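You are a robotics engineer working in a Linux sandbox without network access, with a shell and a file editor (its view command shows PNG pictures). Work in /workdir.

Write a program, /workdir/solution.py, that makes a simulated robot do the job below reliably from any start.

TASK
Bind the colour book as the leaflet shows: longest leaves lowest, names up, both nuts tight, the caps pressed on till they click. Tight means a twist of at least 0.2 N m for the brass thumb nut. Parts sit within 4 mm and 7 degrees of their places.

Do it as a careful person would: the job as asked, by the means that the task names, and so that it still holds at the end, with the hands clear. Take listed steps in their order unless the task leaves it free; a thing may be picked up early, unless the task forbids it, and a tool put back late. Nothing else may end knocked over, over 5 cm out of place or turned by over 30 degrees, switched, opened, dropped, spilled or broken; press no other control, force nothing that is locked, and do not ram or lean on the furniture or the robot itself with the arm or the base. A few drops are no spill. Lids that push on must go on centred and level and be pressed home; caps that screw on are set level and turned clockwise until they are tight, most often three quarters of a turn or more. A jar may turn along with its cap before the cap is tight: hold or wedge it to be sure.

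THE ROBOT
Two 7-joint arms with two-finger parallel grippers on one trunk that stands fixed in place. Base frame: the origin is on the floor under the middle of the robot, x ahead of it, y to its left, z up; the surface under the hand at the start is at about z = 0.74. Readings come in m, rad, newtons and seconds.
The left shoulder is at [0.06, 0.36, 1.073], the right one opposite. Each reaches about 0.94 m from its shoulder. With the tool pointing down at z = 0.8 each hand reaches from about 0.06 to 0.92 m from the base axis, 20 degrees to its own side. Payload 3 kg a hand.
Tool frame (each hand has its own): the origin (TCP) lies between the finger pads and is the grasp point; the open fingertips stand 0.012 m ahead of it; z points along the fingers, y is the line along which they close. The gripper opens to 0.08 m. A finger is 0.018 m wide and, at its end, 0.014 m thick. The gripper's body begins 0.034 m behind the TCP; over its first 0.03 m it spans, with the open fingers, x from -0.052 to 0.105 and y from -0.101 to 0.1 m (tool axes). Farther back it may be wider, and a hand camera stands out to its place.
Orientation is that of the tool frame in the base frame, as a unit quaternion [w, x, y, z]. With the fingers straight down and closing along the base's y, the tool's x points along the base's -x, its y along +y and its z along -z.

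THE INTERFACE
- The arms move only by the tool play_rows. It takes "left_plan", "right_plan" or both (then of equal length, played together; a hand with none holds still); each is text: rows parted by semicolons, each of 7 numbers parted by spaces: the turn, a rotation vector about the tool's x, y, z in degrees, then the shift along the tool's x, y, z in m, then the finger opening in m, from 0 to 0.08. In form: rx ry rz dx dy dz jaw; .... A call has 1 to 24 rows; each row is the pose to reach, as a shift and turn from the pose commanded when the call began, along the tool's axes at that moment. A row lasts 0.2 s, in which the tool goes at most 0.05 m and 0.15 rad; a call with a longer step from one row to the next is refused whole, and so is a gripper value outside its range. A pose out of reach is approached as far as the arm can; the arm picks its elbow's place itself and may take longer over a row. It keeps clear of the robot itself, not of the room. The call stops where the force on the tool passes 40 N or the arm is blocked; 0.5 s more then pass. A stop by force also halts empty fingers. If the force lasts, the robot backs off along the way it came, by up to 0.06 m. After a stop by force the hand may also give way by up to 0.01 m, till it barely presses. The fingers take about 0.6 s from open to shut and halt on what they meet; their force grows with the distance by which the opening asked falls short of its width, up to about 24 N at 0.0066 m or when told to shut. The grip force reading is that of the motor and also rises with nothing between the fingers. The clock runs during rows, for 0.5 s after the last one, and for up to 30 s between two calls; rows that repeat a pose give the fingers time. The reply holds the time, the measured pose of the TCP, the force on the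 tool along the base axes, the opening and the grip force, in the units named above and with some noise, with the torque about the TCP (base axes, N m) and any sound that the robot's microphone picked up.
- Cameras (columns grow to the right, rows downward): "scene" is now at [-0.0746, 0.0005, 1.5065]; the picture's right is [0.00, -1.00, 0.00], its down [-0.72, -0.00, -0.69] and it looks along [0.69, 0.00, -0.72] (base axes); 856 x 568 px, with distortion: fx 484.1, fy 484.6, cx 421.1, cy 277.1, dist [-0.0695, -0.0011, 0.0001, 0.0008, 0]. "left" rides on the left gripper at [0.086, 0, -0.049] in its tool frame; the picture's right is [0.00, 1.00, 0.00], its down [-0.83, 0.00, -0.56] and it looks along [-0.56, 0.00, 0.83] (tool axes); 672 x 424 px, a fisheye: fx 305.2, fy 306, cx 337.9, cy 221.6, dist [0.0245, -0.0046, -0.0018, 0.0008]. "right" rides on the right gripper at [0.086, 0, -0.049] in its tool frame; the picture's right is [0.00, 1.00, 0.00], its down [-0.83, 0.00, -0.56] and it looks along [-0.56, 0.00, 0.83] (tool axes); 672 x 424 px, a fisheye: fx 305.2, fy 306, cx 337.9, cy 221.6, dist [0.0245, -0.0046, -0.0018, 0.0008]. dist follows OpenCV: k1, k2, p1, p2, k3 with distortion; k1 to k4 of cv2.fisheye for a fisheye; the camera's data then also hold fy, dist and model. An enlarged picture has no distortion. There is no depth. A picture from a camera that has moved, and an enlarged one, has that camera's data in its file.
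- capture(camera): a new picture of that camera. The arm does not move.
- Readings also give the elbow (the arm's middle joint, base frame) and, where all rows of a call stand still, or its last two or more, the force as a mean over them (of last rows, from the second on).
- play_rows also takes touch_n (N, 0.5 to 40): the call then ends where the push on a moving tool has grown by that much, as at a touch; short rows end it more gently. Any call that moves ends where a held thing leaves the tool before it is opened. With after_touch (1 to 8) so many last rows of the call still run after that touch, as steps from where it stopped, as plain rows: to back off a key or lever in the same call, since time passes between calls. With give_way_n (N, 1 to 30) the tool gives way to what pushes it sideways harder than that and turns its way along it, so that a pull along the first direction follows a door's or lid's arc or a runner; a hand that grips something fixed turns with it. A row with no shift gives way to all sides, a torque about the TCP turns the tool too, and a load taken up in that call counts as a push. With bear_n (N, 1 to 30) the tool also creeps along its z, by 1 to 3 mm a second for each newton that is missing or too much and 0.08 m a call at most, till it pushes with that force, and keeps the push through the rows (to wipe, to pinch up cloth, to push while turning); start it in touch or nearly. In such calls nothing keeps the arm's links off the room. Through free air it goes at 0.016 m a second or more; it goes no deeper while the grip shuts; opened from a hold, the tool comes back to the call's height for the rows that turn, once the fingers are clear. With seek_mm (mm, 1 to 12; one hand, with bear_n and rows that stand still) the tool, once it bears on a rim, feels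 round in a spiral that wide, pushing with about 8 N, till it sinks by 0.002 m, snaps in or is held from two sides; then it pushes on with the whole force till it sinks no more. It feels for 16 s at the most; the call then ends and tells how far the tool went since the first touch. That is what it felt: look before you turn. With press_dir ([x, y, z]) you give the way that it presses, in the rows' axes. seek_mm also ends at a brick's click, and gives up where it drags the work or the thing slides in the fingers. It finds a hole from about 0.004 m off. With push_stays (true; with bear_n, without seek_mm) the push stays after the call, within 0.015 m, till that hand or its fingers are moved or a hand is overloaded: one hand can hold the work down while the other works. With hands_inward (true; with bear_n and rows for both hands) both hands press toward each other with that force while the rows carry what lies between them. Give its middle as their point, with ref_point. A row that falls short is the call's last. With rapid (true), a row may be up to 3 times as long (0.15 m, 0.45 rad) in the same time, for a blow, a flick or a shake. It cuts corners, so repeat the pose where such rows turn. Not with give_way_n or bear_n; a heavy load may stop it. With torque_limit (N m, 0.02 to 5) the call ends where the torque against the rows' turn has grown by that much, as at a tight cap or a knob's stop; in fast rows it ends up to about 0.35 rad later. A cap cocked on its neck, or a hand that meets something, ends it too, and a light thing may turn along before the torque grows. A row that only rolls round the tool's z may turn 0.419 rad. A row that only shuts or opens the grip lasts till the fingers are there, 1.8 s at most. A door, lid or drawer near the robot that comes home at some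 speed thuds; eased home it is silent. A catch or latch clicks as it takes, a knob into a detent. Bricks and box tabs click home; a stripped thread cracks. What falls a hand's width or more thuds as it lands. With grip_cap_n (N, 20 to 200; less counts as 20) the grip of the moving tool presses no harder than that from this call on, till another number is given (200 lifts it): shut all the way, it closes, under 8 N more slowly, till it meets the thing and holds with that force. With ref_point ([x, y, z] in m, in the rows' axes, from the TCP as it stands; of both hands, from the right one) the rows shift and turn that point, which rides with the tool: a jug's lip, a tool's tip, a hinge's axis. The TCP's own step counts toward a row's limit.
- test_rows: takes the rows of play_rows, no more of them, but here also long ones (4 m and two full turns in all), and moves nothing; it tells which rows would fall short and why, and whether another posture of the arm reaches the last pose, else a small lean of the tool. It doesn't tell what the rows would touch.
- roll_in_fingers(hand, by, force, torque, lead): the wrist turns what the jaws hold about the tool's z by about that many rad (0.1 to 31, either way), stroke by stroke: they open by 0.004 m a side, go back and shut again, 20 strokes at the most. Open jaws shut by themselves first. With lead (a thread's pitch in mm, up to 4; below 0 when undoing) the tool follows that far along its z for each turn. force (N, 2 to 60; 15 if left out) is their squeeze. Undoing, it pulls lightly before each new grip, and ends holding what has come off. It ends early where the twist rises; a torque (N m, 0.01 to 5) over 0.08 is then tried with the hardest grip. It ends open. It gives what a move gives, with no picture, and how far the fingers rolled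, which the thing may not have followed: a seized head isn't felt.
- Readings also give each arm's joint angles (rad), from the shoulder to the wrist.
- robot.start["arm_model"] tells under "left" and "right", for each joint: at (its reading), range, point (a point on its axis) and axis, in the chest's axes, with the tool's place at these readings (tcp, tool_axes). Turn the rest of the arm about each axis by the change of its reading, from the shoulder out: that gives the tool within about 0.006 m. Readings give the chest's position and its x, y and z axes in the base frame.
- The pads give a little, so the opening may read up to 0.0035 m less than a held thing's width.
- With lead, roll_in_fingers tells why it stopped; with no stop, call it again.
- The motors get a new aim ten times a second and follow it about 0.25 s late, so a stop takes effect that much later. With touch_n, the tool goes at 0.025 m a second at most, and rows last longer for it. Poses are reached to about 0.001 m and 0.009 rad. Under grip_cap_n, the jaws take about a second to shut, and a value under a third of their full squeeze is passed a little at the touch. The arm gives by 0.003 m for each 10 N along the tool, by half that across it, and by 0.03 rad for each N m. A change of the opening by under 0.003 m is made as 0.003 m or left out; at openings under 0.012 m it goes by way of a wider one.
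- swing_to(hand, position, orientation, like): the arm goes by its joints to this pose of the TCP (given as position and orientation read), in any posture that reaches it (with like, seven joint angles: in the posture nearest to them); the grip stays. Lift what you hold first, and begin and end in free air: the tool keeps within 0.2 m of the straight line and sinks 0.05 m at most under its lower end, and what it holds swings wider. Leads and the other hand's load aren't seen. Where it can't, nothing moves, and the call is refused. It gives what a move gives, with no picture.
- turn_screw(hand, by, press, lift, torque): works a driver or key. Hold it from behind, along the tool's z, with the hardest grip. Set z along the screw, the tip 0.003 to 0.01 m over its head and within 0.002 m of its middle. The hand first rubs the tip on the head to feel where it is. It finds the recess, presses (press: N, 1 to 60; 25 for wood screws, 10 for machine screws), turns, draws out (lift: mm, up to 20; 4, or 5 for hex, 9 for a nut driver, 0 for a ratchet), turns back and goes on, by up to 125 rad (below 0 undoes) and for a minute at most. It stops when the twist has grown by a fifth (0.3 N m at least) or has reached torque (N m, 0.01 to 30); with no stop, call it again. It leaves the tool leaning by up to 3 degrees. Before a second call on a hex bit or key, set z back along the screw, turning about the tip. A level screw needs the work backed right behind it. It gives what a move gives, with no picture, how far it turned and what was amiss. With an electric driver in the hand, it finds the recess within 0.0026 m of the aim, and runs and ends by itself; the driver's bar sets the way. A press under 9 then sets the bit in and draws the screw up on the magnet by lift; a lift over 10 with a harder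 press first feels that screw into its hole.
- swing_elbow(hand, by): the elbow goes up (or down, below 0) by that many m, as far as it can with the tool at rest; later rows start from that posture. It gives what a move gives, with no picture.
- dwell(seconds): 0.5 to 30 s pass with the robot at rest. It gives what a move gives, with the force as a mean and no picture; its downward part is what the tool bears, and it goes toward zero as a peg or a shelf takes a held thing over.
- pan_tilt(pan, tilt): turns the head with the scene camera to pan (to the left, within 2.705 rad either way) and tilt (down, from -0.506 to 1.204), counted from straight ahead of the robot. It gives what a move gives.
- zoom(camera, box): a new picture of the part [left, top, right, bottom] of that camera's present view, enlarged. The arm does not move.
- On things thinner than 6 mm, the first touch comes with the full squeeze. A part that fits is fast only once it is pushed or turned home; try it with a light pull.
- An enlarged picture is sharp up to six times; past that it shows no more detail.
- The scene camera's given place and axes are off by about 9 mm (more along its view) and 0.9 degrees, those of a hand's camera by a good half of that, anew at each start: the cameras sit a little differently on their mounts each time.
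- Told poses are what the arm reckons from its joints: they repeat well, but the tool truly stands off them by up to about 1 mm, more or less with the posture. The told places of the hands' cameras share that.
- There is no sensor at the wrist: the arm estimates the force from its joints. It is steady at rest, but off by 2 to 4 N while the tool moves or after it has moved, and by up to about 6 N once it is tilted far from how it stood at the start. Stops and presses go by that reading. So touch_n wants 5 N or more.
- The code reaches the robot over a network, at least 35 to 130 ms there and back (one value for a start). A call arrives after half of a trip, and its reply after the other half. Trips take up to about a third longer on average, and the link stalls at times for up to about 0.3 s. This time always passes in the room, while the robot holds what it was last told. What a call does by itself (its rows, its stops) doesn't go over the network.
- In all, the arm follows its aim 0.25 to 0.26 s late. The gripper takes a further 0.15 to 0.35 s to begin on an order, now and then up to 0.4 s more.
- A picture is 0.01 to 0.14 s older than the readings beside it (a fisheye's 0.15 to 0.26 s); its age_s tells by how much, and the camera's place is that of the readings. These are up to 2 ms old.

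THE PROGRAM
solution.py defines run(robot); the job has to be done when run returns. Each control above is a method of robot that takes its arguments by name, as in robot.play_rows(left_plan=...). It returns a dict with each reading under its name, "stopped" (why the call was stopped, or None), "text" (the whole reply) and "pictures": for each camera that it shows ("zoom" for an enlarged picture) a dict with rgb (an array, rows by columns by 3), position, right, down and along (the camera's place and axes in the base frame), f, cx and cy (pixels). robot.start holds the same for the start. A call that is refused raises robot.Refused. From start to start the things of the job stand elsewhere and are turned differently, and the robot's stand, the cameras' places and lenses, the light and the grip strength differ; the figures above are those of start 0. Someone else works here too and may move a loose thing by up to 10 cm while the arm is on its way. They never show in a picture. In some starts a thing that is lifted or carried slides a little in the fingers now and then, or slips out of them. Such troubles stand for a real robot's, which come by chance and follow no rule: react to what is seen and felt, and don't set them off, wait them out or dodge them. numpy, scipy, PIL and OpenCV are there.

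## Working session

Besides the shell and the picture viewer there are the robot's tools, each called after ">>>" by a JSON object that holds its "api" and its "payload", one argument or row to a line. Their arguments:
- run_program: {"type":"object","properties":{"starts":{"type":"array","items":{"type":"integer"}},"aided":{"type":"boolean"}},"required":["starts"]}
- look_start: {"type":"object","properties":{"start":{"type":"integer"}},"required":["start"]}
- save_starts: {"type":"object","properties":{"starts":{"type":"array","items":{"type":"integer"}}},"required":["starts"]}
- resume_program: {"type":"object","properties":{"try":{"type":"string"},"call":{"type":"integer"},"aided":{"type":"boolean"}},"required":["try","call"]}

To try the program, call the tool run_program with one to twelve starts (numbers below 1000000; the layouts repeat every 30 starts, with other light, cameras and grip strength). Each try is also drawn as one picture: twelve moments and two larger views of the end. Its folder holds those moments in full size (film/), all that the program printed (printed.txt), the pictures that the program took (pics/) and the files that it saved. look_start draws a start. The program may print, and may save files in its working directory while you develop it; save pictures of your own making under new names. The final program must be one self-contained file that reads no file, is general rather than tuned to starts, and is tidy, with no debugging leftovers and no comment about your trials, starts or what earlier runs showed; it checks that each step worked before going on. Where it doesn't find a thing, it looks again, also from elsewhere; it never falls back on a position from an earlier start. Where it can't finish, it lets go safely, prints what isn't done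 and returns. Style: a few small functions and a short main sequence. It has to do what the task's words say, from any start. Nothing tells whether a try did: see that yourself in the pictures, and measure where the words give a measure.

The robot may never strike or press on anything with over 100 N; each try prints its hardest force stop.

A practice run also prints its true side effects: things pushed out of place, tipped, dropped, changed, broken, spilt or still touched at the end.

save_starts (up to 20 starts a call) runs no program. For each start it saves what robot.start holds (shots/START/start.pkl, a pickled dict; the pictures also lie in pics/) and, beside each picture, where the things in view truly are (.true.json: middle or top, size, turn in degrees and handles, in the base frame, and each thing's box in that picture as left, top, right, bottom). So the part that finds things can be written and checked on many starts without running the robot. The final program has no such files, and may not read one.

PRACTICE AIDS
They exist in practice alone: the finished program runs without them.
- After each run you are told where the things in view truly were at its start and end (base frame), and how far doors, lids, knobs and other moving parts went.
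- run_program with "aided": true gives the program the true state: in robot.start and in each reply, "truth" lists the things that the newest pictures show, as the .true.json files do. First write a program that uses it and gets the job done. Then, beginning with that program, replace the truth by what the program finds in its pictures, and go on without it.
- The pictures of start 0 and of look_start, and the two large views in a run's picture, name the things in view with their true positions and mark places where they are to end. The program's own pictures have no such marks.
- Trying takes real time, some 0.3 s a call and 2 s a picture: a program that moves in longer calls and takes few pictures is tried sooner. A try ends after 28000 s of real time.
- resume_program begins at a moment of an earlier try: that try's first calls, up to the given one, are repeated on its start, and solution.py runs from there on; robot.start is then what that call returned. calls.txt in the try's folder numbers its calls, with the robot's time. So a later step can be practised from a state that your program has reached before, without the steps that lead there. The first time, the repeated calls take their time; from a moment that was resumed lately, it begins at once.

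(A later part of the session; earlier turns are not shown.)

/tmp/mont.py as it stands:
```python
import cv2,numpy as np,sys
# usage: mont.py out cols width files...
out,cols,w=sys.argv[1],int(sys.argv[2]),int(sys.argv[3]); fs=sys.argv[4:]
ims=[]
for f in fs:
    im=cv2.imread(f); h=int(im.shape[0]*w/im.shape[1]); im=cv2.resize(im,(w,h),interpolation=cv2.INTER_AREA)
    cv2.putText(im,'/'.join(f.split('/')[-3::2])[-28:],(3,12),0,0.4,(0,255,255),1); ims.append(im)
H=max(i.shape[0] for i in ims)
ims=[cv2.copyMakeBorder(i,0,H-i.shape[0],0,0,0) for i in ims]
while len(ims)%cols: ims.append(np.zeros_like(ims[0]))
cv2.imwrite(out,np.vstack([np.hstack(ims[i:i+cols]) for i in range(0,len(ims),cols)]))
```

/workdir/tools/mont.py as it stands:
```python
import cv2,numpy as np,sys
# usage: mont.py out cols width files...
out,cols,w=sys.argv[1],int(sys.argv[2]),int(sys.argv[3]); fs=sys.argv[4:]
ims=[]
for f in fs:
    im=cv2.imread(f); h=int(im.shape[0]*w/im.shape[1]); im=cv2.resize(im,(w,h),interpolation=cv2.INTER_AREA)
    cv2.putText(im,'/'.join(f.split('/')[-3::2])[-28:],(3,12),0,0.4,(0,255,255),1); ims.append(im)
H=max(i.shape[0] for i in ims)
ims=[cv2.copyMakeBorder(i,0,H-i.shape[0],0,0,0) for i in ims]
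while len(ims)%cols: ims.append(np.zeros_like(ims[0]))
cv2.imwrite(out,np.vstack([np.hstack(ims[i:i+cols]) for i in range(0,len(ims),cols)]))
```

>>> {"api": "run_program", "payload": {
  "starts": [109,120,121,126,128,130,132,134,136,137,141,152],
  "aided": false
}}

```text
start 109: the program ran to its end; ended at 1579 s after 1027 calls; force stops 0; side effects: none; picture: runs/077_start109/film.png
truly, at the start (base frame, m): clay shade leaf middle [0.796, 0.372, 0.759], turned -90.0 degrees; sage shade leaf middle [0.653, 0.372, 0.759], turned -90.0 degrees; pine shade leaf middle [0.781, 0.298, 0.759], turned -90.0 degrees; mist shade leaf middle [0.638, 0.298, 0.759], turned -90.0 degrees; peach shade leaf middle [0.819, 0.224, 0.759], turned -90.0 degrees; brick shade leaf middle [0.676, 0.224, 0.759], turned -90.0 degrees; moss shade leaf middle [0.804, 0.15, 0.759], turned -90.0 degrees; amber shade leaf middle [0.661, 0.15, 0.759], turned -90.0 degrees; willow shade leaf middle [0.818, -0.11, 0.759], turned -90.0 degrees; ivy shade leaf middle [0.675, -0.11, 0.759], turned -90.0 degrees; rust shade leaf middle [0.781, -0.184, 0.759], turned -90.0 degrees; shell shade leaf middle [0.638, -0.184, 0.759], turned -90.0 degrees; fern shade leaf middle [0.796, -0.258, 0.759], turned -90.0 degrees; apricot shade leaf middle [0.653, -0.258, 0.759], turned -90.0 degrees; clamp bar middle [0.588, 0.02, 0.76], turned -90.0 degrees; brass thumb nut middle [0.786, -0.345, 0.756], turned -77.0 degrees
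truly, at the end (base frame, m): clay shade leaf middle [0.733, -0.016, 0.773], turned -91.0 degrees; sage shade leaf middle [0.748, 0.055, 0.783], turned -90.0 degrees; pine shade leaf middle [0.717, 0.055, 0.763], turned -90.0 degrees; mist shade leaf middle [0.762, 0.055, 0.793], turned -90.0 degrees; peach shade leaf middle [0.755, -0.017, 0.788], turned -90.0 degrees; brick shade leaf middle [0.725, -0.017, 0.768], turned -90.0 degrees; moss shade leaf middle [0.74, 0.055, 0.778], turned -90.0 degrees; amber shade leaf middle [0.74, -0.016, 0.778], turned -90.0 degrees; willow shade leaf middle [0.755, 0.055, 0.788], turned -90.0 degrees; ivy shade leaf middle [0.725, 0.055, 0.768], turned -90.0 degrees; rust shade leaf middle [0.718, -0.016, 0.763], turned -91.0 degrees; shell shade leaf middle [0.762, -0.017, 0.793], turned -90.0 degrees; fern shade leaf middle [0.733, 0.055, 0.773], turned -90.0 degrees; apricot shade leaf middle [0.747, -0.017, 0.783], turned -90.0 degrees; clamp bar middle [0.781, 0.018, 0.799], turned -91.0 degrees; brass thumb nut middle [0.782, 0.067, 0.81], turned -101.0 degrees
Trouble: a part slipped out of the fingers.
The book is bound.

start 120: the program ran to its end; ended at 1548 s after 975 calls; force stops 0; side effects: none; picture: runs/077_start120/film.png
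truly, at the start (base frame, m): clay shade leaf middle [0.796, 0.372, 0.759], turned -90.0 degrees; sage shade leaf middle [0.653, 0.372, 0.759], turned -90.0 degrees; pine shade leaf middle [0.781, 0.298, 0.759], turned -90.0 degrees; mist shade leaf middle [0.638, 0.298, 0.759], turned -90.0 degrees; peach shade leaf middle [0.819, 0.224, 0.759], turned -90.0 degrees; brick shade leaf middle [0.676, 0.224, 0.759], turned -90.0 degrees; moss shade leaf middle [0.804, 0.15, 0.759], turned -90.0 degrees; amber shade leaf middle [0.661, 0.15, 0.759], turned -90.0 degrees; willow shade leaf middle [0.818, -0.11, 0.759], turned -90.0 degrees; ivy shade leaf middle [0.675, -0.11, 0.759], turned -90.0 degrees; rust shade leaf middle [0.781, -0.184, 0.759], turned -90.0 degrees; shell shade leaf middle [0.638, -0.184, 0.759], turned -90.0 degrees; fern shade leaf middle [0.796, -0.258, 0.759], turned -90.0 degrees; apricot shade leaf middle [0.653, -0.258, 0.759], turned -90.0 degrees; clamp bar middle [0.588, 0.02, 0.76], turned -90.0 degrees; brass thumb nut middle [0.747, -0.371, 0.756], turned 157.0 degrees
truly, at the end (base frame, m): clay shade leaf middle [0.733, -0.017, 0.773], turned -90.0 degrees; sage shade leaf middle [0.748, 0.055, 0.783], turned -91.0 degrees; pine shade leaf middle [0.719, 0.054, 0.763], turned -90.0 degrees; mist shade leaf middle [0.763, 0.054, 0.793], turned -90.0 degrees; peach shade leaf middle [0.755, -0.018, 0.788], turned -90.0 degrees; brick shade leaf middle [0.726, -0.017, 0.768], turned -90.0 degrees; moss shade leaf middle [0.741, 0.054, 0.778], turned -90.0 degrees; amber shade leaf middle [0.74, -0.017, 0.778], turned -90.0 degrees; willow shade leaf middle [0.756, 0.054, 0.788], turned -90.0 degrees; ivy shade leaf middle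 [0.726, 0.054, 0.768], turned -90.0 degrees; rust shade leaf middle [0.718, -0.017, 0.763], turned -90.0 degrees; shell shade leaf middle [0.762, -0.018, 0.793], turned -90.0 degrees; fern shade leaf middle [0.733, 0.054, 0.773], turned -90.0 degrees; apricot shade leaf middle [0.748, -0.017, 0.783], turned -91.0 degrees; clamp bar middle [0.782, 0.018, 0.799], turned -91.0 degrees; brass thumb nut middle [0.782, -0.029, 0.81], turned 144.0 degrees
The book is bound.

start 121: the program ran to its end; ended at 1469 s after 957 calls; force stops 0; side effects: none; picture: runs/077_start121/film.png
truly, at the start (base frame, m): clay shade leaf middle [0.796, 0.322, 0.759], turned -90.0 degrees; sage shade leaf middle [0.653, 0.322, 0.759], turned -90.0 degrees; pine shade leaf middle [0.781, 0.248, 0.759], turned -90.0 degrees; mist shade leaf middle [0.638, 0.248, 0.759], turned -90.0 degrees; peach shade leaf middle [0.819, 0.174, 0.759], turned -90.0 degrees; brick shade leaf middle [0.676, 0.174, 0.759], turned -90.0 degrees; moss shade leaf middle [0.804, 0.1, 0.759], turned -90.0 degrees; amber shade leaf middle [0.661, 0.1, 0.759], turned -90.0 degrees; willow shade leaf middle [0.818, -0.16, 0.759], turned -90.0 degrees; ivy shade leaf middle [0.675, -0.16, 0.759], turned -90.0 degrees; rust shade leaf middle [0.781, -0.234, 0.759], turned -90.0 degrees; shell shade leaf middle [0.638, -0.234, 0.759], turned -90.0 degrees; fern shade leaf middle [0.796, -0.308, 0.759], turned -90.0 degrees; apricot shade leaf middle [0.653, -0.308, 0.759], turned -90.0 degrees; clamp bar middle [0.588, -0.03, 0.76], turned -90.0 degrees; brass thumb nut middle [0.754, -0.488, 0.747], turned -30.0 degrees
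truly, at the end (base frame, m): clay shade leaf middle [0.734, -0.066, 0.773], turned -90.0 degrees; sage shade leaf middle [0.749, 0.005, 0.783], turned -91.0 degrees; pine shade leaf middle [0.719, 0.006, 0.763], turned -90.0 degrees; mist shade leaf middle [0.764, 0.005, 0.793], turned -90.0 degrees; peach shade leaf middle [0.755, -0.067, 0.788], turned -90.0 degrees; brick shade leaf middle [0.726, -0.067, 0.768], turned -90.0 degrees; moss shade leaf middle [0.741, 0.005, 0.778], turned -90.0 degrees; amber shade leaf middle [0.741, -0.066, 0.778], turned -91.0 degrees; willow shade leaf middle [0.757, 0.006, 0.788], turned -90.0 degrees; ivy shade leaf middle [0.727, 0.005, 0.768], turned -90.0 degrees; rust shade leaf middle [0.718, -0.066, 0.763], turned -90.0 degrees; shell shade leaf middle [0.763, -0.067, 0.793], turned -90.0 degrees; fern shade leaf middle [0.734, 0.006, 0.773], turned -90.0 degrees; apricot shade leaf middle [0.748, -0.066, 0.783], turned -90.0 degrees; clamp bar middle [0.783, -0.03, 0.799], turned -90.0 degrees; brass thumb nut middle [0.782, -0.078, 0.81], turned -59.0 degrees
The book is bound.

start 126: the program ran to its end; ended at 1746 s after 1043 calls; force stops 0; side effects: none; picture: runs/077_start126/film.png
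truly, at the start (base frame, m): clay shade leaf middle [0.796, 0.372, 0.759], turned -90.0 degrees; sage shade leaf middle [0.653, 0.372, 0.759], turned -90.0 degrees; pine shade leaf middle [0.781, 0.298, 0.759], turned -90.0 degrees; mist shade leaf middle [0.638, 0.298, 0.759], turned -90.0 degrees; peach shade leaf middle [0.819, 0.224, 0.759], turned -90.0 degrees; brick shade leaf middle [0.676, 0.224, 0.759], turned -90.0 degrees; moss shade leaf middle [0.804, 0.15, 0.759], turned -90.0 degrees; amber shade leaf middle [0.661, 0.15, 0.759], turned -90.0 degrees; willow shade leaf middle [0.818, -0.11, 0.759], turned -90.0 degrees; ivy shade leaf middle [0.675, -0.11, 0.759], turned -90.0 degrees; rust shade leaf middle [0.781, -0.184, 0.759], turned -90.0 degrees; shell shade leaf middle [0.638, -0.184, 0.759], turned -90.0 degrees; fern shade leaf middle [0.796, -0.258, 0.759], turned -90.0 degrees; apricot shade leaf middle [0.653, -0.258, 0.759], turned -90.0 degrees; clamp bar middle [0.588, 0.02, 0.76], turned -90.0 degrees; brass thumb nut middle [0.791, -0.373, 0.756], turned 151.0 degrees
truly, at the end (base frame, m): clay shade leaf middle [0.734, -0.017, 0.773], turned -91.0 degrees; sage shade leaf middle [0.748, 0.055, 0.783], turned -90.0 degrees; pine shade leaf middle [0.719, 0.055, 0.763], turned -90.0 degrees; mist shade leaf middle [0.764, 0.055, 0.793], turned -91.0 degrees; peach shade leaf middle [0.755, -0.018, 0.788], turned -90.0 degrees; brick shade leaf middle [0.726, -0.017, 0.768], turned -90.0 degrees; moss shade leaf middle [0.742, 0.055, 0.778], turned -90.0 degrees; amber shade leaf middle [0.741, -0.017, 0.778], turned -91.0 degrees; willow shade leaf middle [0.757, 0.055, 0.788], turned -90.0 degrees; ivy shade leaf middle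 [0.727, 0.055, 0.768], turned -90.0 degrees; rust shade leaf middle [0.719, -0.017, 0.763], turned -90.0 degrees; shell shade leaf middle [0.763, -0.018, 0.793], turned -90.0 degrees; fern shade leaf middle [0.734, 0.054, 0.773], turned -90.0 degrees; apricot shade leaf middle [0.748, -0.017, 0.783], turned -90.0 degrees; clamp bar middle [0.782, 0.018, 0.799], turned -91.0 degrees; brass thumb nut middle [0.783, 0.067, 0.81], turned -137.0 degrees
Trouble: a part slipped out of the fingers.
Trouble: a part slipped out of the fingers.
Trouble: a cap is not to be gripped.
The book is bound.

start 128: the program ran to its end; ended at 1521 s after 984 calls; force stops 1, the hardest at 40 N; side effects: none; picture: runs/077_start128/film.png
truly, at the start (base frame, m): clay shade leaf middle [0.796, 0.322, 0.759], turned -90.0 degrees; sage shade leaf middle [0.653, 0.322, 0.759], turned -90.0 degrees; pine shade leaf middle [0.781, 0.248, 0.759], turned -90.0 degrees; mist shade leaf middle [0.638, 0.248, 0.759], turned -90.0 degrees; peach shade leaf middle [0.819, 0.174, 0.759], turned -90.0 degrees; brick shade leaf middle [0.676, 0.174, 0.759], turned -90.0 degrees; moss shade leaf middle [0.804, 0.1, 0.759], turned -90.0 degrees; amber shade leaf middle [0.661, 0.1, 0.759], turned -90.0 degrees; willow shade leaf middle [0.818, -0.16, 0.759], turned -90.0 degrees; ivy shade leaf middle [0.675, -0.16, 0.759], turned -90.0 degrees; rust shade leaf middle [0.781, -0.234, 0.759], turned -90.0 degrees; shell shade leaf middle [0.638, -0.234, 0.759], turned -90.0 degrees; fern shade leaf middle [0.796, -0.308, 0.759], turned -90.0 degrees; apricot shade leaf middle [0.653, -0.308, 0.759], turned -90.0 degrees; clamp bar middle [0.588, -0.03, 0.76], turned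 -90.0 degrees; brass thumb nut middle [0.798, -0.364, 0.756], turned 178.0 degrees
truly, at the end (base frame, m): clay shade leaf middle [0.733, -0.067, 0.773], turned -90.0 degrees; sage shade leaf middle [0.748, 0.005, 0.783], turned -90.0 degrees; pine shade leaf middle [0.718, 0.005, 0.763], turned -90.0 degrees; mist shade leaf middle [0.762, 0.005, 0.793], turned -89.0 degrees; peach shade leaf middle [0.755, -0.067, 0.788], turned -90.0 degrees; brick shade leaf middle [0.725, -0.067, 0.768], turned -90.0 degrees; moss shade leaf middle [0.741, 0.005, 0.778], turned -89.0 degrees; amber shade leaf middle [0.74, -0.067, 0.778], turned -90.0 degrees; willow shade leaf middle [0.756, 0.005, 0.788], turned -90.0 degrees; ivy shade leaf middle [0.726, 0.005, 0.768], turned -90.0 degrees; rust shade leaf middle [0.718, -0.067, 0.763], turned -90.0 degrees; shell shade leaf middle [0.763, -0.067, 0.793], turned -89.0 degrees; fern shade leaf middle [0.733, 0.005, 0.773], turned -90.0 degrees; apricot shade leaf middle [0.748, -0.067, 0.783], turned -90.0 degrees; clamp bar middle [0.783, -0.031, 0.799], turned -90.0 degrees; brass thumb nut middle [0.782, -0.078, 0.81], turned 148.0 degrees
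Trouble: a part slipped out of the fingers.
The book is bound.

start 130: the program ran to its end; ended at 1638 s after 1041 calls; force stops 0; side effects: none; picture: runs/077_start130/film.png
truly, at the start (base frame, m): clay shade leaf middle [0.796, 0.322, 0.759], turned -90.0 degrees; sage shade leaf middle [0.653, 0.322, 0.759], turned -90.0 degrees; pine shade leaf middle [0.781, 0.248, 0.759], turned -90.0 degrees; mist shade leaf middle [0.638, 0.248, 0.759], turned -90.0 degrees; peach shade leaf middle [0.819, 0.174, 0.759], turned -90.0 degrees; brick shade leaf middle [0.676, 0.174, 0.759], turned -90.0 degrees; moss shade leaf middle [0.804, 0.1, 0.759], turned -90.0 degrees; amber shade leaf middle [0.661, 0.1, 0.759], turned -90.0 degrees; willow shade leaf middle [0.818, -0.16, 0.759], turned -90.0 degrees; ivy shade leaf middle [0.675, -0.16, 0.759], turned -90.0 degrees; rust shade leaf middle [0.781, -0.234, 0.759], turned -90.0 degrees; shell shade leaf middle [0.638, -0.234, 0.759], turned -90.0 degrees; fern shade leaf middle [0.796, -0.308, 0.759], turned -90.0 degrees; apricot shade leaf middle [0.653, -0.308, 0.759], turned -90.0 degrees; clamp bar middle [0.588, -0.03, 0.76], turned -90.0 degrees; brass thumb nut middle [0.575, -0.376, 0.756], turned 63.0 degrees
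truly, at the end (base frame, m): clay shade leaf middle [0.733, -0.067, 0.773], turned -90.0 degrees; sage shade leaf middle [0.748, 0.006, 0.783], turned -90.0 degrees; pine shade leaf middle [0.718, 0.005, 0.763], turned -90.0 degrees; mist shade leaf middle [0.763, 0.006, 0.793], turned -91.0 degrees; peach shade leaf middle [0.756, -0.067, 0.788], turned -90.0 degrees; brick shade leaf middle [0.726, -0.067, 0.768], turned -90.0 degrees; moss shade leaf middle [0.741, 0.006, 0.778], turned -90.0 degrees; amber shade leaf middle [0.741, -0.066, 0.778], turned -90.0 degrees; willow shade leaf middle [0.756, 0.005, 0.788], turned -90.0 degrees; ivy shade leaf middle [0.726, 0.005, 0.768], turned -90.0 degrees; rust shade leaf middle [0.718, -0.066, 0.763], turned -90.0 degrees; shell shade leaf middle [0.763, -0.067, 0.793], turned -90.0 degrees; fern shade leaf middle [0.733, 0.005, 0.773], turned -90.0 degrees; apricot shade leaf middle [0.748, -0.067, 0.783], turned -90.0 degrees; clamp bar middle [0.782, -0.03, 0.799], turned -89.0 degrees; brass thumb nut middle [0.782, -0.079, 0.81], turned 49.0 degrees
The book is bound.

start 132: the program ran to its end; ended at 1672 s after 1043 calls; force stops 0; side effects: none; picture: runs/077_start132/film.png
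truly, at the start (base frame, m): clay shade leaf middle [0.796, 0.372, 0.759], turned -90.0 degrees; sage shade leaf middle [0.653, 0.372, 0.759], turned -90.0 degrees; pine shade leaf middle [0.781, 0.298, 0.759], turned -90.0 degrees; mist shade leaf middle [0.638, 0.298, 0.759], turned -90.0 degrees; peach shade leaf middle [0.819, 0.224, 0.759], turned -90.0 degrees; brick shade leaf middle [0.676, 0.224, 0.759], turned -90.0 degrees; moss shade leaf middle [0.804, 0.15, 0.759], turned -90.0 degrees; amber shade leaf middle [0.661, 0.15, 0.759], turned -90.0 degrees; willow shade leaf middle [0.818, -0.11, 0.759], turned -90.0 degrees; ivy shade leaf middle [0.675, -0.11, 0.759], turned -90.0 degrees; rust shade leaf middle [0.781, -0.184, 0.759], turned -90.0 degrees; shell shade leaf middle [0.638, -0.184, 0.759], turned -90.0 degrees; fern shade leaf middle [0.796, -0.258, 0.759], turned -90.0 degrees; apricot shade leaf middle [0.653, -0.258, 0.759], turned -90.0 degrees; clamp bar middle [0.588, 0.02, 0.76], turned -90.0 degrees; brass thumb nut middle [0.537, -0.274, 0.752], turned -95.0 degrees
truly, at the end (base frame, m): clay shade leaf middle [0.733, -0.015, 0.773], turned -91.0 degrees; sage shade leaf middle [0.748, 0.056, 0.783], turned -91.0 degrees; pine shade leaf middle [0.719, 0.056, 0.763], turned -90.0 degrees; mist shade leaf middle [0.763, 0.056, 0.793], turned -91.0 degrees; peach shade leaf middle [0.755, -0.017, 0.788], turned -90.0 degrees; brick shade leaf middle [0.725, -0.015, 0.768], turned -91.0 degrees; moss shade leaf middle [0.741, 0.056, 0.778], turned -90.0 degrees; amber shade leaf middle [0.74, -0.017, 0.778], turned -90.0 degrees; willow shade leaf middle [0.756, 0.055, 0.788], turned -90.0 degrees; ivy shade leaf middle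 [0.726, 0.056, 0.768], turned -91.0 degrees; rust shade leaf middle [0.718, -0.016, 0.763], turned -91.0 degrees; shell shade leaf middle [0.762, -0.017, 0.793], turned -90.0 degrees; fern shade leaf middle [0.734, 0.055, 0.773], turned -91.0 degrees; apricot shade leaf middle [0.748, -0.017, 0.783], turned -91.0 degrees; clamp bar middle [0.782, 0.019, 0.799], turned -91.0 degrees; brass thumb nut middle [0.783, 0.067, 0.81], turned 134.0 degrees
The book is bound.

start 134: the program ran to its end; ended at 1466 s after 962 calls; force stops 0; side effects: none; picture: runs/077_start134/film.png
truly, at the start (base frame, m): clay shade leaf middle [0.796, 0.372, 0.759], turned -90.0 degrees; sage shade leaf middle [0.653, 0.372, 0.759], turned -90.0 degrees; pine shade leaf middle [0.781, 0.298, 0.759], turned -90.0 degrees; mist shade leaf middle [0.638, 0.298, 0.759], turned -90.0 degrees; peach shade leaf middle [0.819, 0.224, 0.759], turned -90.0 degrees; brick shade leaf middle [0.676, 0.224, 0.759], turned -90.0 degrees; moss shade leaf middle [0.804, 0.15, 0.759], turned -90.0 degrees; amber shade leaf middle [0.661, 0.15, 0.759], turned -90.0 degrees; willow shade leaf middle [0.818, -0.11, 0.759], turned -90.0 degrees; ivy shade leaf middle [0.675, -0.11, 0.759], turned -90.0 degrees; rust shade leaf middle [0.781, -0.184, 0.759], turned -90.0 degrees; shell shade leaf middle [0.638, -0.184, 0.759], turned -90.0 degrees; fern shade leaf middle [0.796, -0.258, 0.759], turned -90.0 degrees; apricot shade leaf middle [0.653, -0.258, 0.759], turned -90.0 degrees; clamp bar middle [0.588, 0.02, 0.76], turned -90.0 degrees; brass thumb nut middle [0.907, -0.27, 0.747], turned -155.0 degrees
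truly, at the end (base frame, m): clay shade leaf middle [0.732, -0.018, 0.773], turned -91.0 degrees; sage shade leaf middle [0.747, 0.053, 0.783], turned -90.0 degrees; pine shade leaf middle [0.717, 0.054, 0.763], turned -91.0 degrees; mist shade leaf middle [0.762, 0.054, 0.793], turned -90.0 degrees; peach shade leaf middle [0.753, -0.019, 0.788], turned -90.0 degrees; brick shade leaf middle [0.724, -0.018, 0.768], turned -91.0 degrees; moss shade leaf middle [0.74, 0.053, 0.778], turned -90.0 degrees; amber shade leaf middle [0.739, -0.018, 0.778], turned -91.0 degrees; willow shade leaf middle [0.755, 0.053, 0.788], turned -90.0 degrees; ivy shade leaf middle [0.725, 0.054, 0.768], turned -91.0 degrees; rust shade leaf middle [0.717, -0.017, 0.763], turned -91.0 degrees; shell shade leaf middle [0.761, -0.019, 0.793], turned -90.0 degrees; fern shade leaf middle [0.732, 0.054, 0.773], turned -91.0 degrees; apricot shade leaf middle [0.746, -0.019, 0.783], turned -90.0 degrees; clamp bar middle [0.781, 0.017, 0.799], turned -90.0 degrees; brass thumb nut middle [0.781, -0.03, 0.81], turned -178.0 degrees
The book is bound.

start 136: the program ran to its end; ended at 1596 s after 996 calls; force stops 0; side effects: none; picture: runs/077_start136/film.png
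truly, at the start (base frame, m): clay shade leaf middle [0.796, 0.372, 0.759], turned -90.0 degrees; sage shade leaf middle [0.653, 0.372, 0.759], turned -90.0 degrees; pine shade leaf middle [0.781, 0.298, 0.759], turned -90.0 degrees; mist shade leaf middle [0.638, 0.298, 0.759], turned -90.0 degrees; peach shade leaf middle [0.819, 0.224, 0.759], turned -90.0 degrees; brick shade leaf middle [0.676, 0.224, 0.759], turned -90.0 degrees; moss shade leaf middle [0.804, 0.15, 0.759], turned -90.0 degrees; amber shade leaf middle [0.661, 0.15, 0.759], turned -90.0 degrees; willow shade leaf middle [0.818, -0.11, 0.759], turned -90.0 degrees; ivy shade leaf middle [0.675, -0.11, 0.759], turned -90.0 degrees; rust shade leaf middle [0.781, -0.184, 0.759], turned -90.0 degrees; shell shade leaf middle [0.638, -0.184, 0.759], turned -90.0 degrees; fern shade leaf middle [0.796, -0.258, 0.759], turned -90.0 degrees; apricot shade leaf middle [0.653, -0.258, 0.759], turned -90.0 degrees; clamp bar middle [0.588, 0.02, 0.76], turned -90.0 degrees; brass thumb nut middle [0.734, -0.419, 0.747], turned 98.0 degrees
truly, at the end (base frame, m): clay shade leaf middle [0.734, -0.018, 0.773], turned -91.0 degrees; sage shade leaf middle [0.75, 0.053, 0.783], turned -91.0 degrees; pine shade leaf middle [0.721, 0.054, 0.763], turned -91.0 degrees; mist shade leaf middle [0.765, 0.053, 0.793], turned -91.0 degrees; peach shade leaf middle [0.756, -0.019, 0.788], turned -91.0 degrees; brick shade leaf middle [0.727, -0.019, 0.768], turned -91.0 degrees; moss shade leaf middle [0.743, 0.054, 0.778], turned -91.0 degrees; amber shade leaf middle [0.742, -0.019, 0.778], turned -91.0 degrees; willow shade leaf middle [0.758, 0.053, 0.788], turned -91.0 degrees; ivy shade leaf middle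 [0.728, 0.054, 0.768], turned -91.0 degrees; rust shade leaf middle [0.719, -0.018, 0.763], turned -91.0 degrees; shell shade leaf middle [0.763, -0.02, 0.793], turned -90.0 degrees; fern shade leaf middle [0.735, 0.054, 0.773], turned -91.0 degrees; apricot shade leaf middle [0.749, -0.019, 0.783], turned -91.0 degrees; clamp bar middle [0.784, 0.016, 0.799], turned -91.0 degrees; brass thumb nut middle [0.784, 0.065, 0.81], turned 45.0 degrees
The book is bound.

start 137: the program ran to its end; ended at 1469 s after 968 calls; force stops 0; side effects: none; picture: runs/077_start137/film.png
truly, at the start (base frame, m): clay shade leaf middle [0.796, 0.372, 0.759], turned -90.0 degrees; sage shade leaf middle [0.653, 0.372, 0.759], turned -90.0 degrees; pine shade leaf middle [0.781, 0.298, 0.759], turned -90.0 degrees; mist shade leaf middle [0.638, 0.298, 0.759], turned -90.0 degrees; peach shade leaf middle [0.819, 0.224, 0.759], turned -90.0 degrees; brick shade leaf middle [0.676, 0.224, 0.759], turned -90.0 degrees; moss shade leaf middle [0.804, 0.15, 0.759], turned -90.0 degrees; amber shade leaf middle [0.661, 0.15, 0.759], turned -90.0 degrees; willow shade leaf middle [0.819, -0.11, 0.759], turned -90.0 degrees; ivy shade leaf middle [0.676, -0.11, 0.759], turned -90.0 degrees; rust shade leaf middle [0.781, -0.184, 0.759], turned -90.0 degrees; shell shade leaf middle [0.638, -0.184, 0.759], turned -90.0 degrees; fern shade leaf middle [0.796, -0.258, 0.759], turned -90.0 degrees; apricot shade leaf middle [0.653, -0.258, 0.759], turned -90.0 degrees; clamp bar middle [0.588, 0.02, 0.76], turned -90.0 degrees; brass thumb nut middle [0.783, -0.417, 0.747], turned -172.0 degrees
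truly, at the end (base frame, m): clay shade leaf middle [0.731, -0.016, 0.773], turned -91.0 degrees; sage shade leaf middle [0.747, 0.055, 0.783], turned -91.0 degrees; pine shade leaf middle [0.718, 0.056, 0.763], turned -90.0 degrees; mist shade leaf middle [0.762, 0.056, 0.793], turned -90.0 degrees; peach shade leaf middle [0.754, -0.017, 0.788], turned -90.0 degrees; brick shade leaf middle [0.724, -0.016, 0.768], turned -91.0 degrees; moss shade leaf middle [0.74, 0.056, 0.778], turned -90.0 degrees; amber shade leaf middle [0.74, -0.017, 0.778], turned -91.0 degrees; willow shade leaf middle [0.755, 0.055, 0.788], turned -91.0 degrees; ivy shade leaf middle [0.726, 0.055, 0.768], turned -91.0 degrees; rust shade leaf middle [0.717, -0.015, 0.763], turned -91.0 degrees; shell shade leaf middle [0.761, -0.017, 0.793], turned -90.0 degrees; fern shade leaf middle [0.732, 0.056, 0.773], turned -91.0 degrees; apricot shade leaf middle [0.746, -0.016, 0.783], turned -91.0 degrees; clamp bar middle [0.781, 0.019, 0.799], turned -90.0 degrees; brass thumb nut middle [0.782, 0.067, 0.81], turned 139.0 degrees
The book is bound.

start 141: the program ran to its end; ended at 1615 s after 1058 calls; force stops 0; side effects: none; picture: runs/077_start141/film.png
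truly, at the start (base frame, m): clay shade leaf middle [0.846, 0.372, 0.759], turned -90.0 degrees; sage shade leaf middle [0.703, 0.372, 0.759], turned -90.0 degrees; pine shade leaf middle [0.831, 0.298, 0.759], turned -90.0 degrees; mist shade leaf middle [0.688, 0.298, 0.759], turned -90.0 degrees; peach shade leaf middle [0.869, 0.224, 0.759], turned -90.0 degrees; brick shade leaf middle [0.726, 0.224, 0.759], turned -90.0 degrees; moss shade leaf middle [0.854, 0.15, 0.759], turned -90.0 degrees; amber shade leaf middle [0.711, 0.15, 0.759], turned -90.0 degrees; willow shade leaf middle [0.869, -0.11, 0.759], turned -90.0 degrees; ivy shade leaf middle [0.726, -0.11, 0.759], turned -90.0 degrees; rust shade leaf middle [0.831, -0.184, 0.759], turned -90.0 degrees; shell shade leaf middle [0.688, -0.184, 0.759], turned -90.0 degrees; fern shade leaf middle [0.846, -0.258, 0.759], turned -90.0 degrees; apricot shade leaf middle [0.703, -0.258, 0.759], turned -90.0 degrees; clamp bar middle [0.638, 0.02, 0.76], turned -90.0 degrees; brass thumb nut middle [0.845, -0.43, 0.747], turned 4.0 degrees
truly, at the end (base frame, m): clay shade leaf middle [0.784, -0.021, 0.773], turned -91.0 degrees; sage shade leaf middle [0.8, 0.05, 0.783], turned -90.0 degrees; pine shade leaf middle [0.771, 0.051, 0.763], turned -91.0 degrees; mist shade leaf middle [0.816, 0.05, 0.793], turned -90.0 degrees; peach shade leaf middle [0.806, -0.023, 0.788], turned -90.0 degrees; brick shade leaf middle [0.777, -0.021, 0.768], turned -91.0 degrees; moss shade leaf middle [0.794, 0.05, 0.778], turned -90.0 degrees; amber shade leaf middle [0.792, -0.022, 0.778], turned -91.0 degrees; willow shade leaf middle [0.808, 0.05, 0.788], turned -90.0 degrees; ivy shade leaf middle [0.779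, 0.051, 0.768], turned -91.0 degrees; rust shade leaf middle [0.769, -0.021, 0.763], turned -91.0 degrees; shell shade leaf middle [0.814, -0.023, 0.793], turned -90.0 degrees; fern shade leaf middle [0.786, 0.05, 0.773], turned -91.0 degrees; apricot shade leaf middle [0.799, -0.022, 0.783], turned -91.0 degrees; clamp bar middle [0.834, 0.014, 0.799], turned -92.0 degrees; brass thumb nut middle [0.833, -0.034, 0.81], turned -4.0 degrees
The book is bound.

start 152: the program ran to its end; ended at 2014 s after 1202 calls; force stops 0; side effects: none; picture: runs/077_start152/film.png
truly, at the start (base frame, m): clay shade leaf middle [0.846, 0.422, 0.759], turned -90.0 degrees; sage shade leaf middle [0.703, 0.422, 0.759], turned -90.0 degrees; pine shade leaf middle [0.831, 0.348, 0.759], turned -90.0 degrees; mist shade leaf middle [0.688, 0.348, 0.759], turned -90.0 degrees; peach shade leaf middle [0.869, 0.274, 0.759], turned -90.0 degrees; brick shade leaf middle [0.726, 0.274, 0.759], turned -90.0 degrees; moss shade leaf middle [0.854, 0.2, 0.759], turned -90.0 degrees; amber shade leaf middle [0.711, 0.2, 0.759], turned -90.0 degrees; willow shade leaf middle [0.868, -0.06, 0.759], turned -90.0 degrees; ivy shade leaf middle [0.725, -0.06, 0.759], turned -90.0 degrees; rust shade leaf middle [0.831, -0.134, 0.759], turned -90.0 degrees; shell shade leaf middle [0.688, -0.134, 0.759], turned -90.0 degrees; fern shade leaf middle [0.846, -0.208, 0.759], turned -90.0 degrees; apricot shade leaf middle [0.703, -0.208, 0.759], turned -90.0 degrees; clamp bar middle [0.638, 0.07, 0.76], turned -90.0 degrees; brass thumb nut middle [0.86, -0.339, 0.751], turned 54.0 degrees
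truly, at the end (base frame, m): clay shade leaf middle [0.784, 0.034, 0.773], turned -90.0 degrees; sage shade leaf middle [0.799, 0.105, 0.783], turned -90.0 degrees; pine shade leaf middle [0.77, 0.105, 0.763], turned -90.0 degrees; mist shade leaf middle [0.814, 0.105, 0.793], turned -90.0 degrees; peach shade leaf middle [0.806, 0.033, 0.788], turned -89.0 degrees; brick shade leaf middle [0.776, 0.033, 0.768], turned -90.0 degrees; moss shade leaf middle [0.792, 0.105, 0.778], turned -90.0 degrees; amber shade leaf middle [0.792, 0.033, 0.778], turned -90.0 degrees; willow shade leaf middle [0.807, 0.105, 0.788], turned -90.0 degrees; ivy shade leaf middle [0.777, 0.105, 0.768], turned -90.0 degrees; rust shade leaf middle [0.769, 0.034, 0.763], turned -90.0 degrees; shell shade leaf middle [0.814, 0.032, 0.793], turned -88.0 degrees; fern shade leaf middle [0.785, 0.105, 0.773], turned -90.0 degrees; apricot shade leaf middle [0.798, 0.033, 0.783], turned -90.0 degrees; clamp bar middle [0.833, 0.069, 0.799], turned -90.0 degrees; brass thumb nut middle [0.833, 0.118, 0.81], turned -105.0 degrees
The book is bound.
```

```bash
cd /workdir; cmp solution.py dev/final_077.py && cmp solution.py runs/077_start128/solution.py && echo same
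F=""; G=""; for s in 109 120 121 126 128 130 132 134 136 137 141 152; do F="$F $(ls runs/077_start$s/pics/*_zoom.png | sort -t/ -k4 -n | tail -1)"; G="$G $(ls runs/077_start$s/film/11_*.png)"; done; python3 tools/mont.py /tmp/a.png 4 360 $F; python3 tools/mont.py /tmp/b.png 4 420 $G
awk '{print $4}' runs/077_start128/calls.txt | sort | uniq -c; awk 'NF>4' runs/077_start128/calls.txt | head -5; cat runs/077_start128/printed.txt; grep -n -E "open\(|pickle|DBG|import" solution.py
```

```text
same
     27 capture
    851 play_rows
      4 swing_to
      6 test_rows
     96 zoom
Trouble: a part slipped out of the fingers.
The book is bound.
6:import itertools
7:from collections import Counter
8:from contextlib import suppress
9:from dataclasses import dataclass
11:import cv2
12:import numpy as np
13:from scipy import ndimage
14:from scipy.optimize import least_squares
15:from scipy.spatial.transform import Rotation
```

View /tmp/a.png

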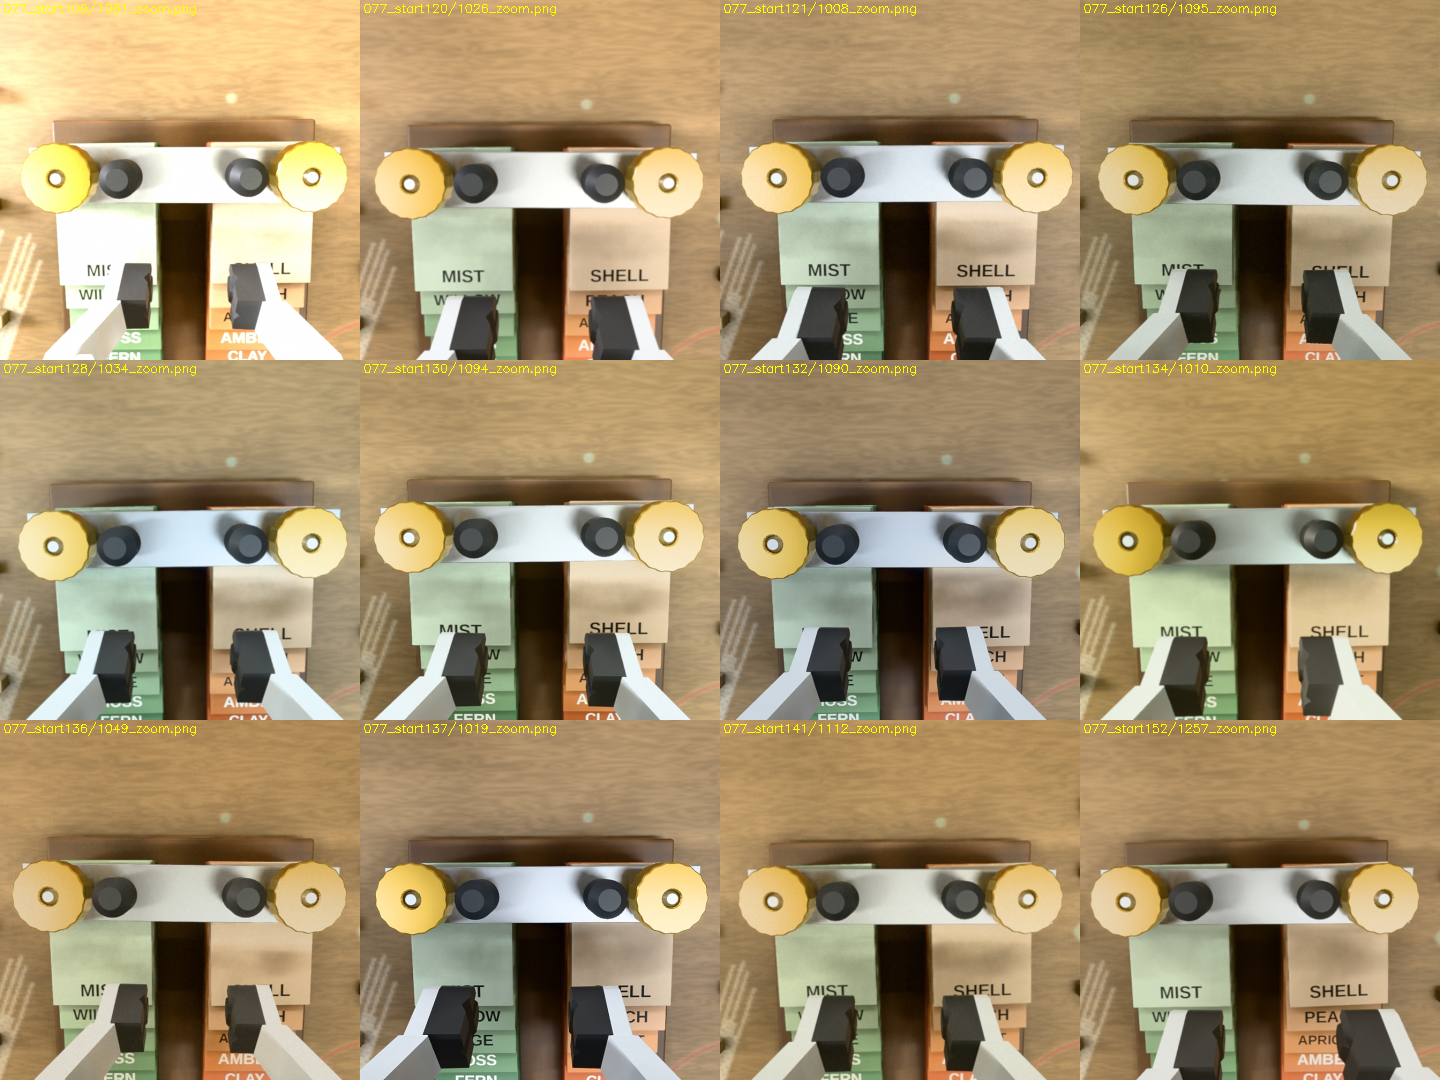

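View /tmp/b.png

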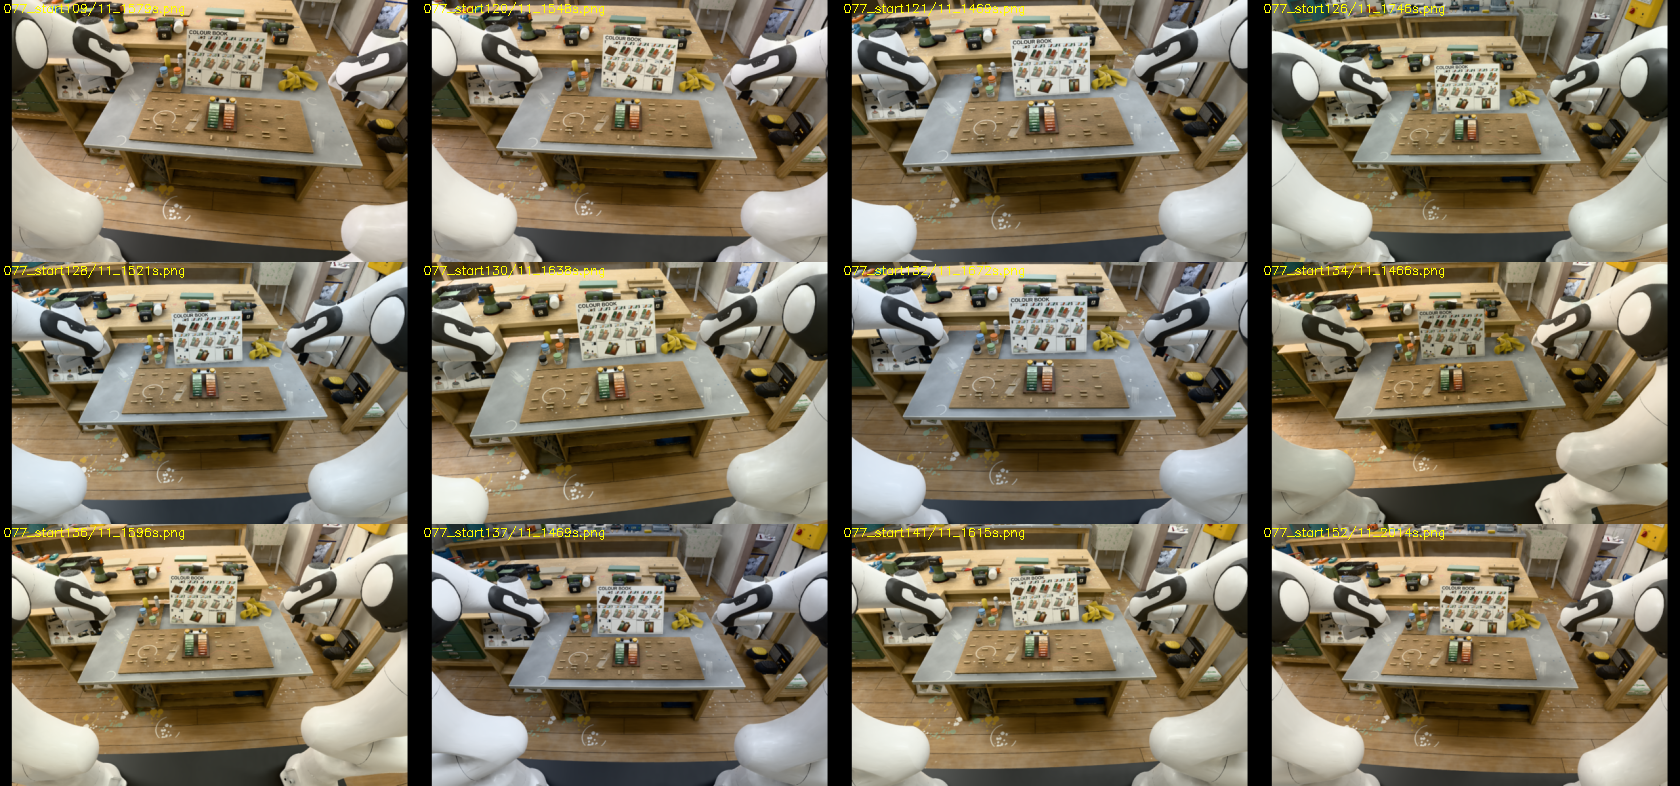

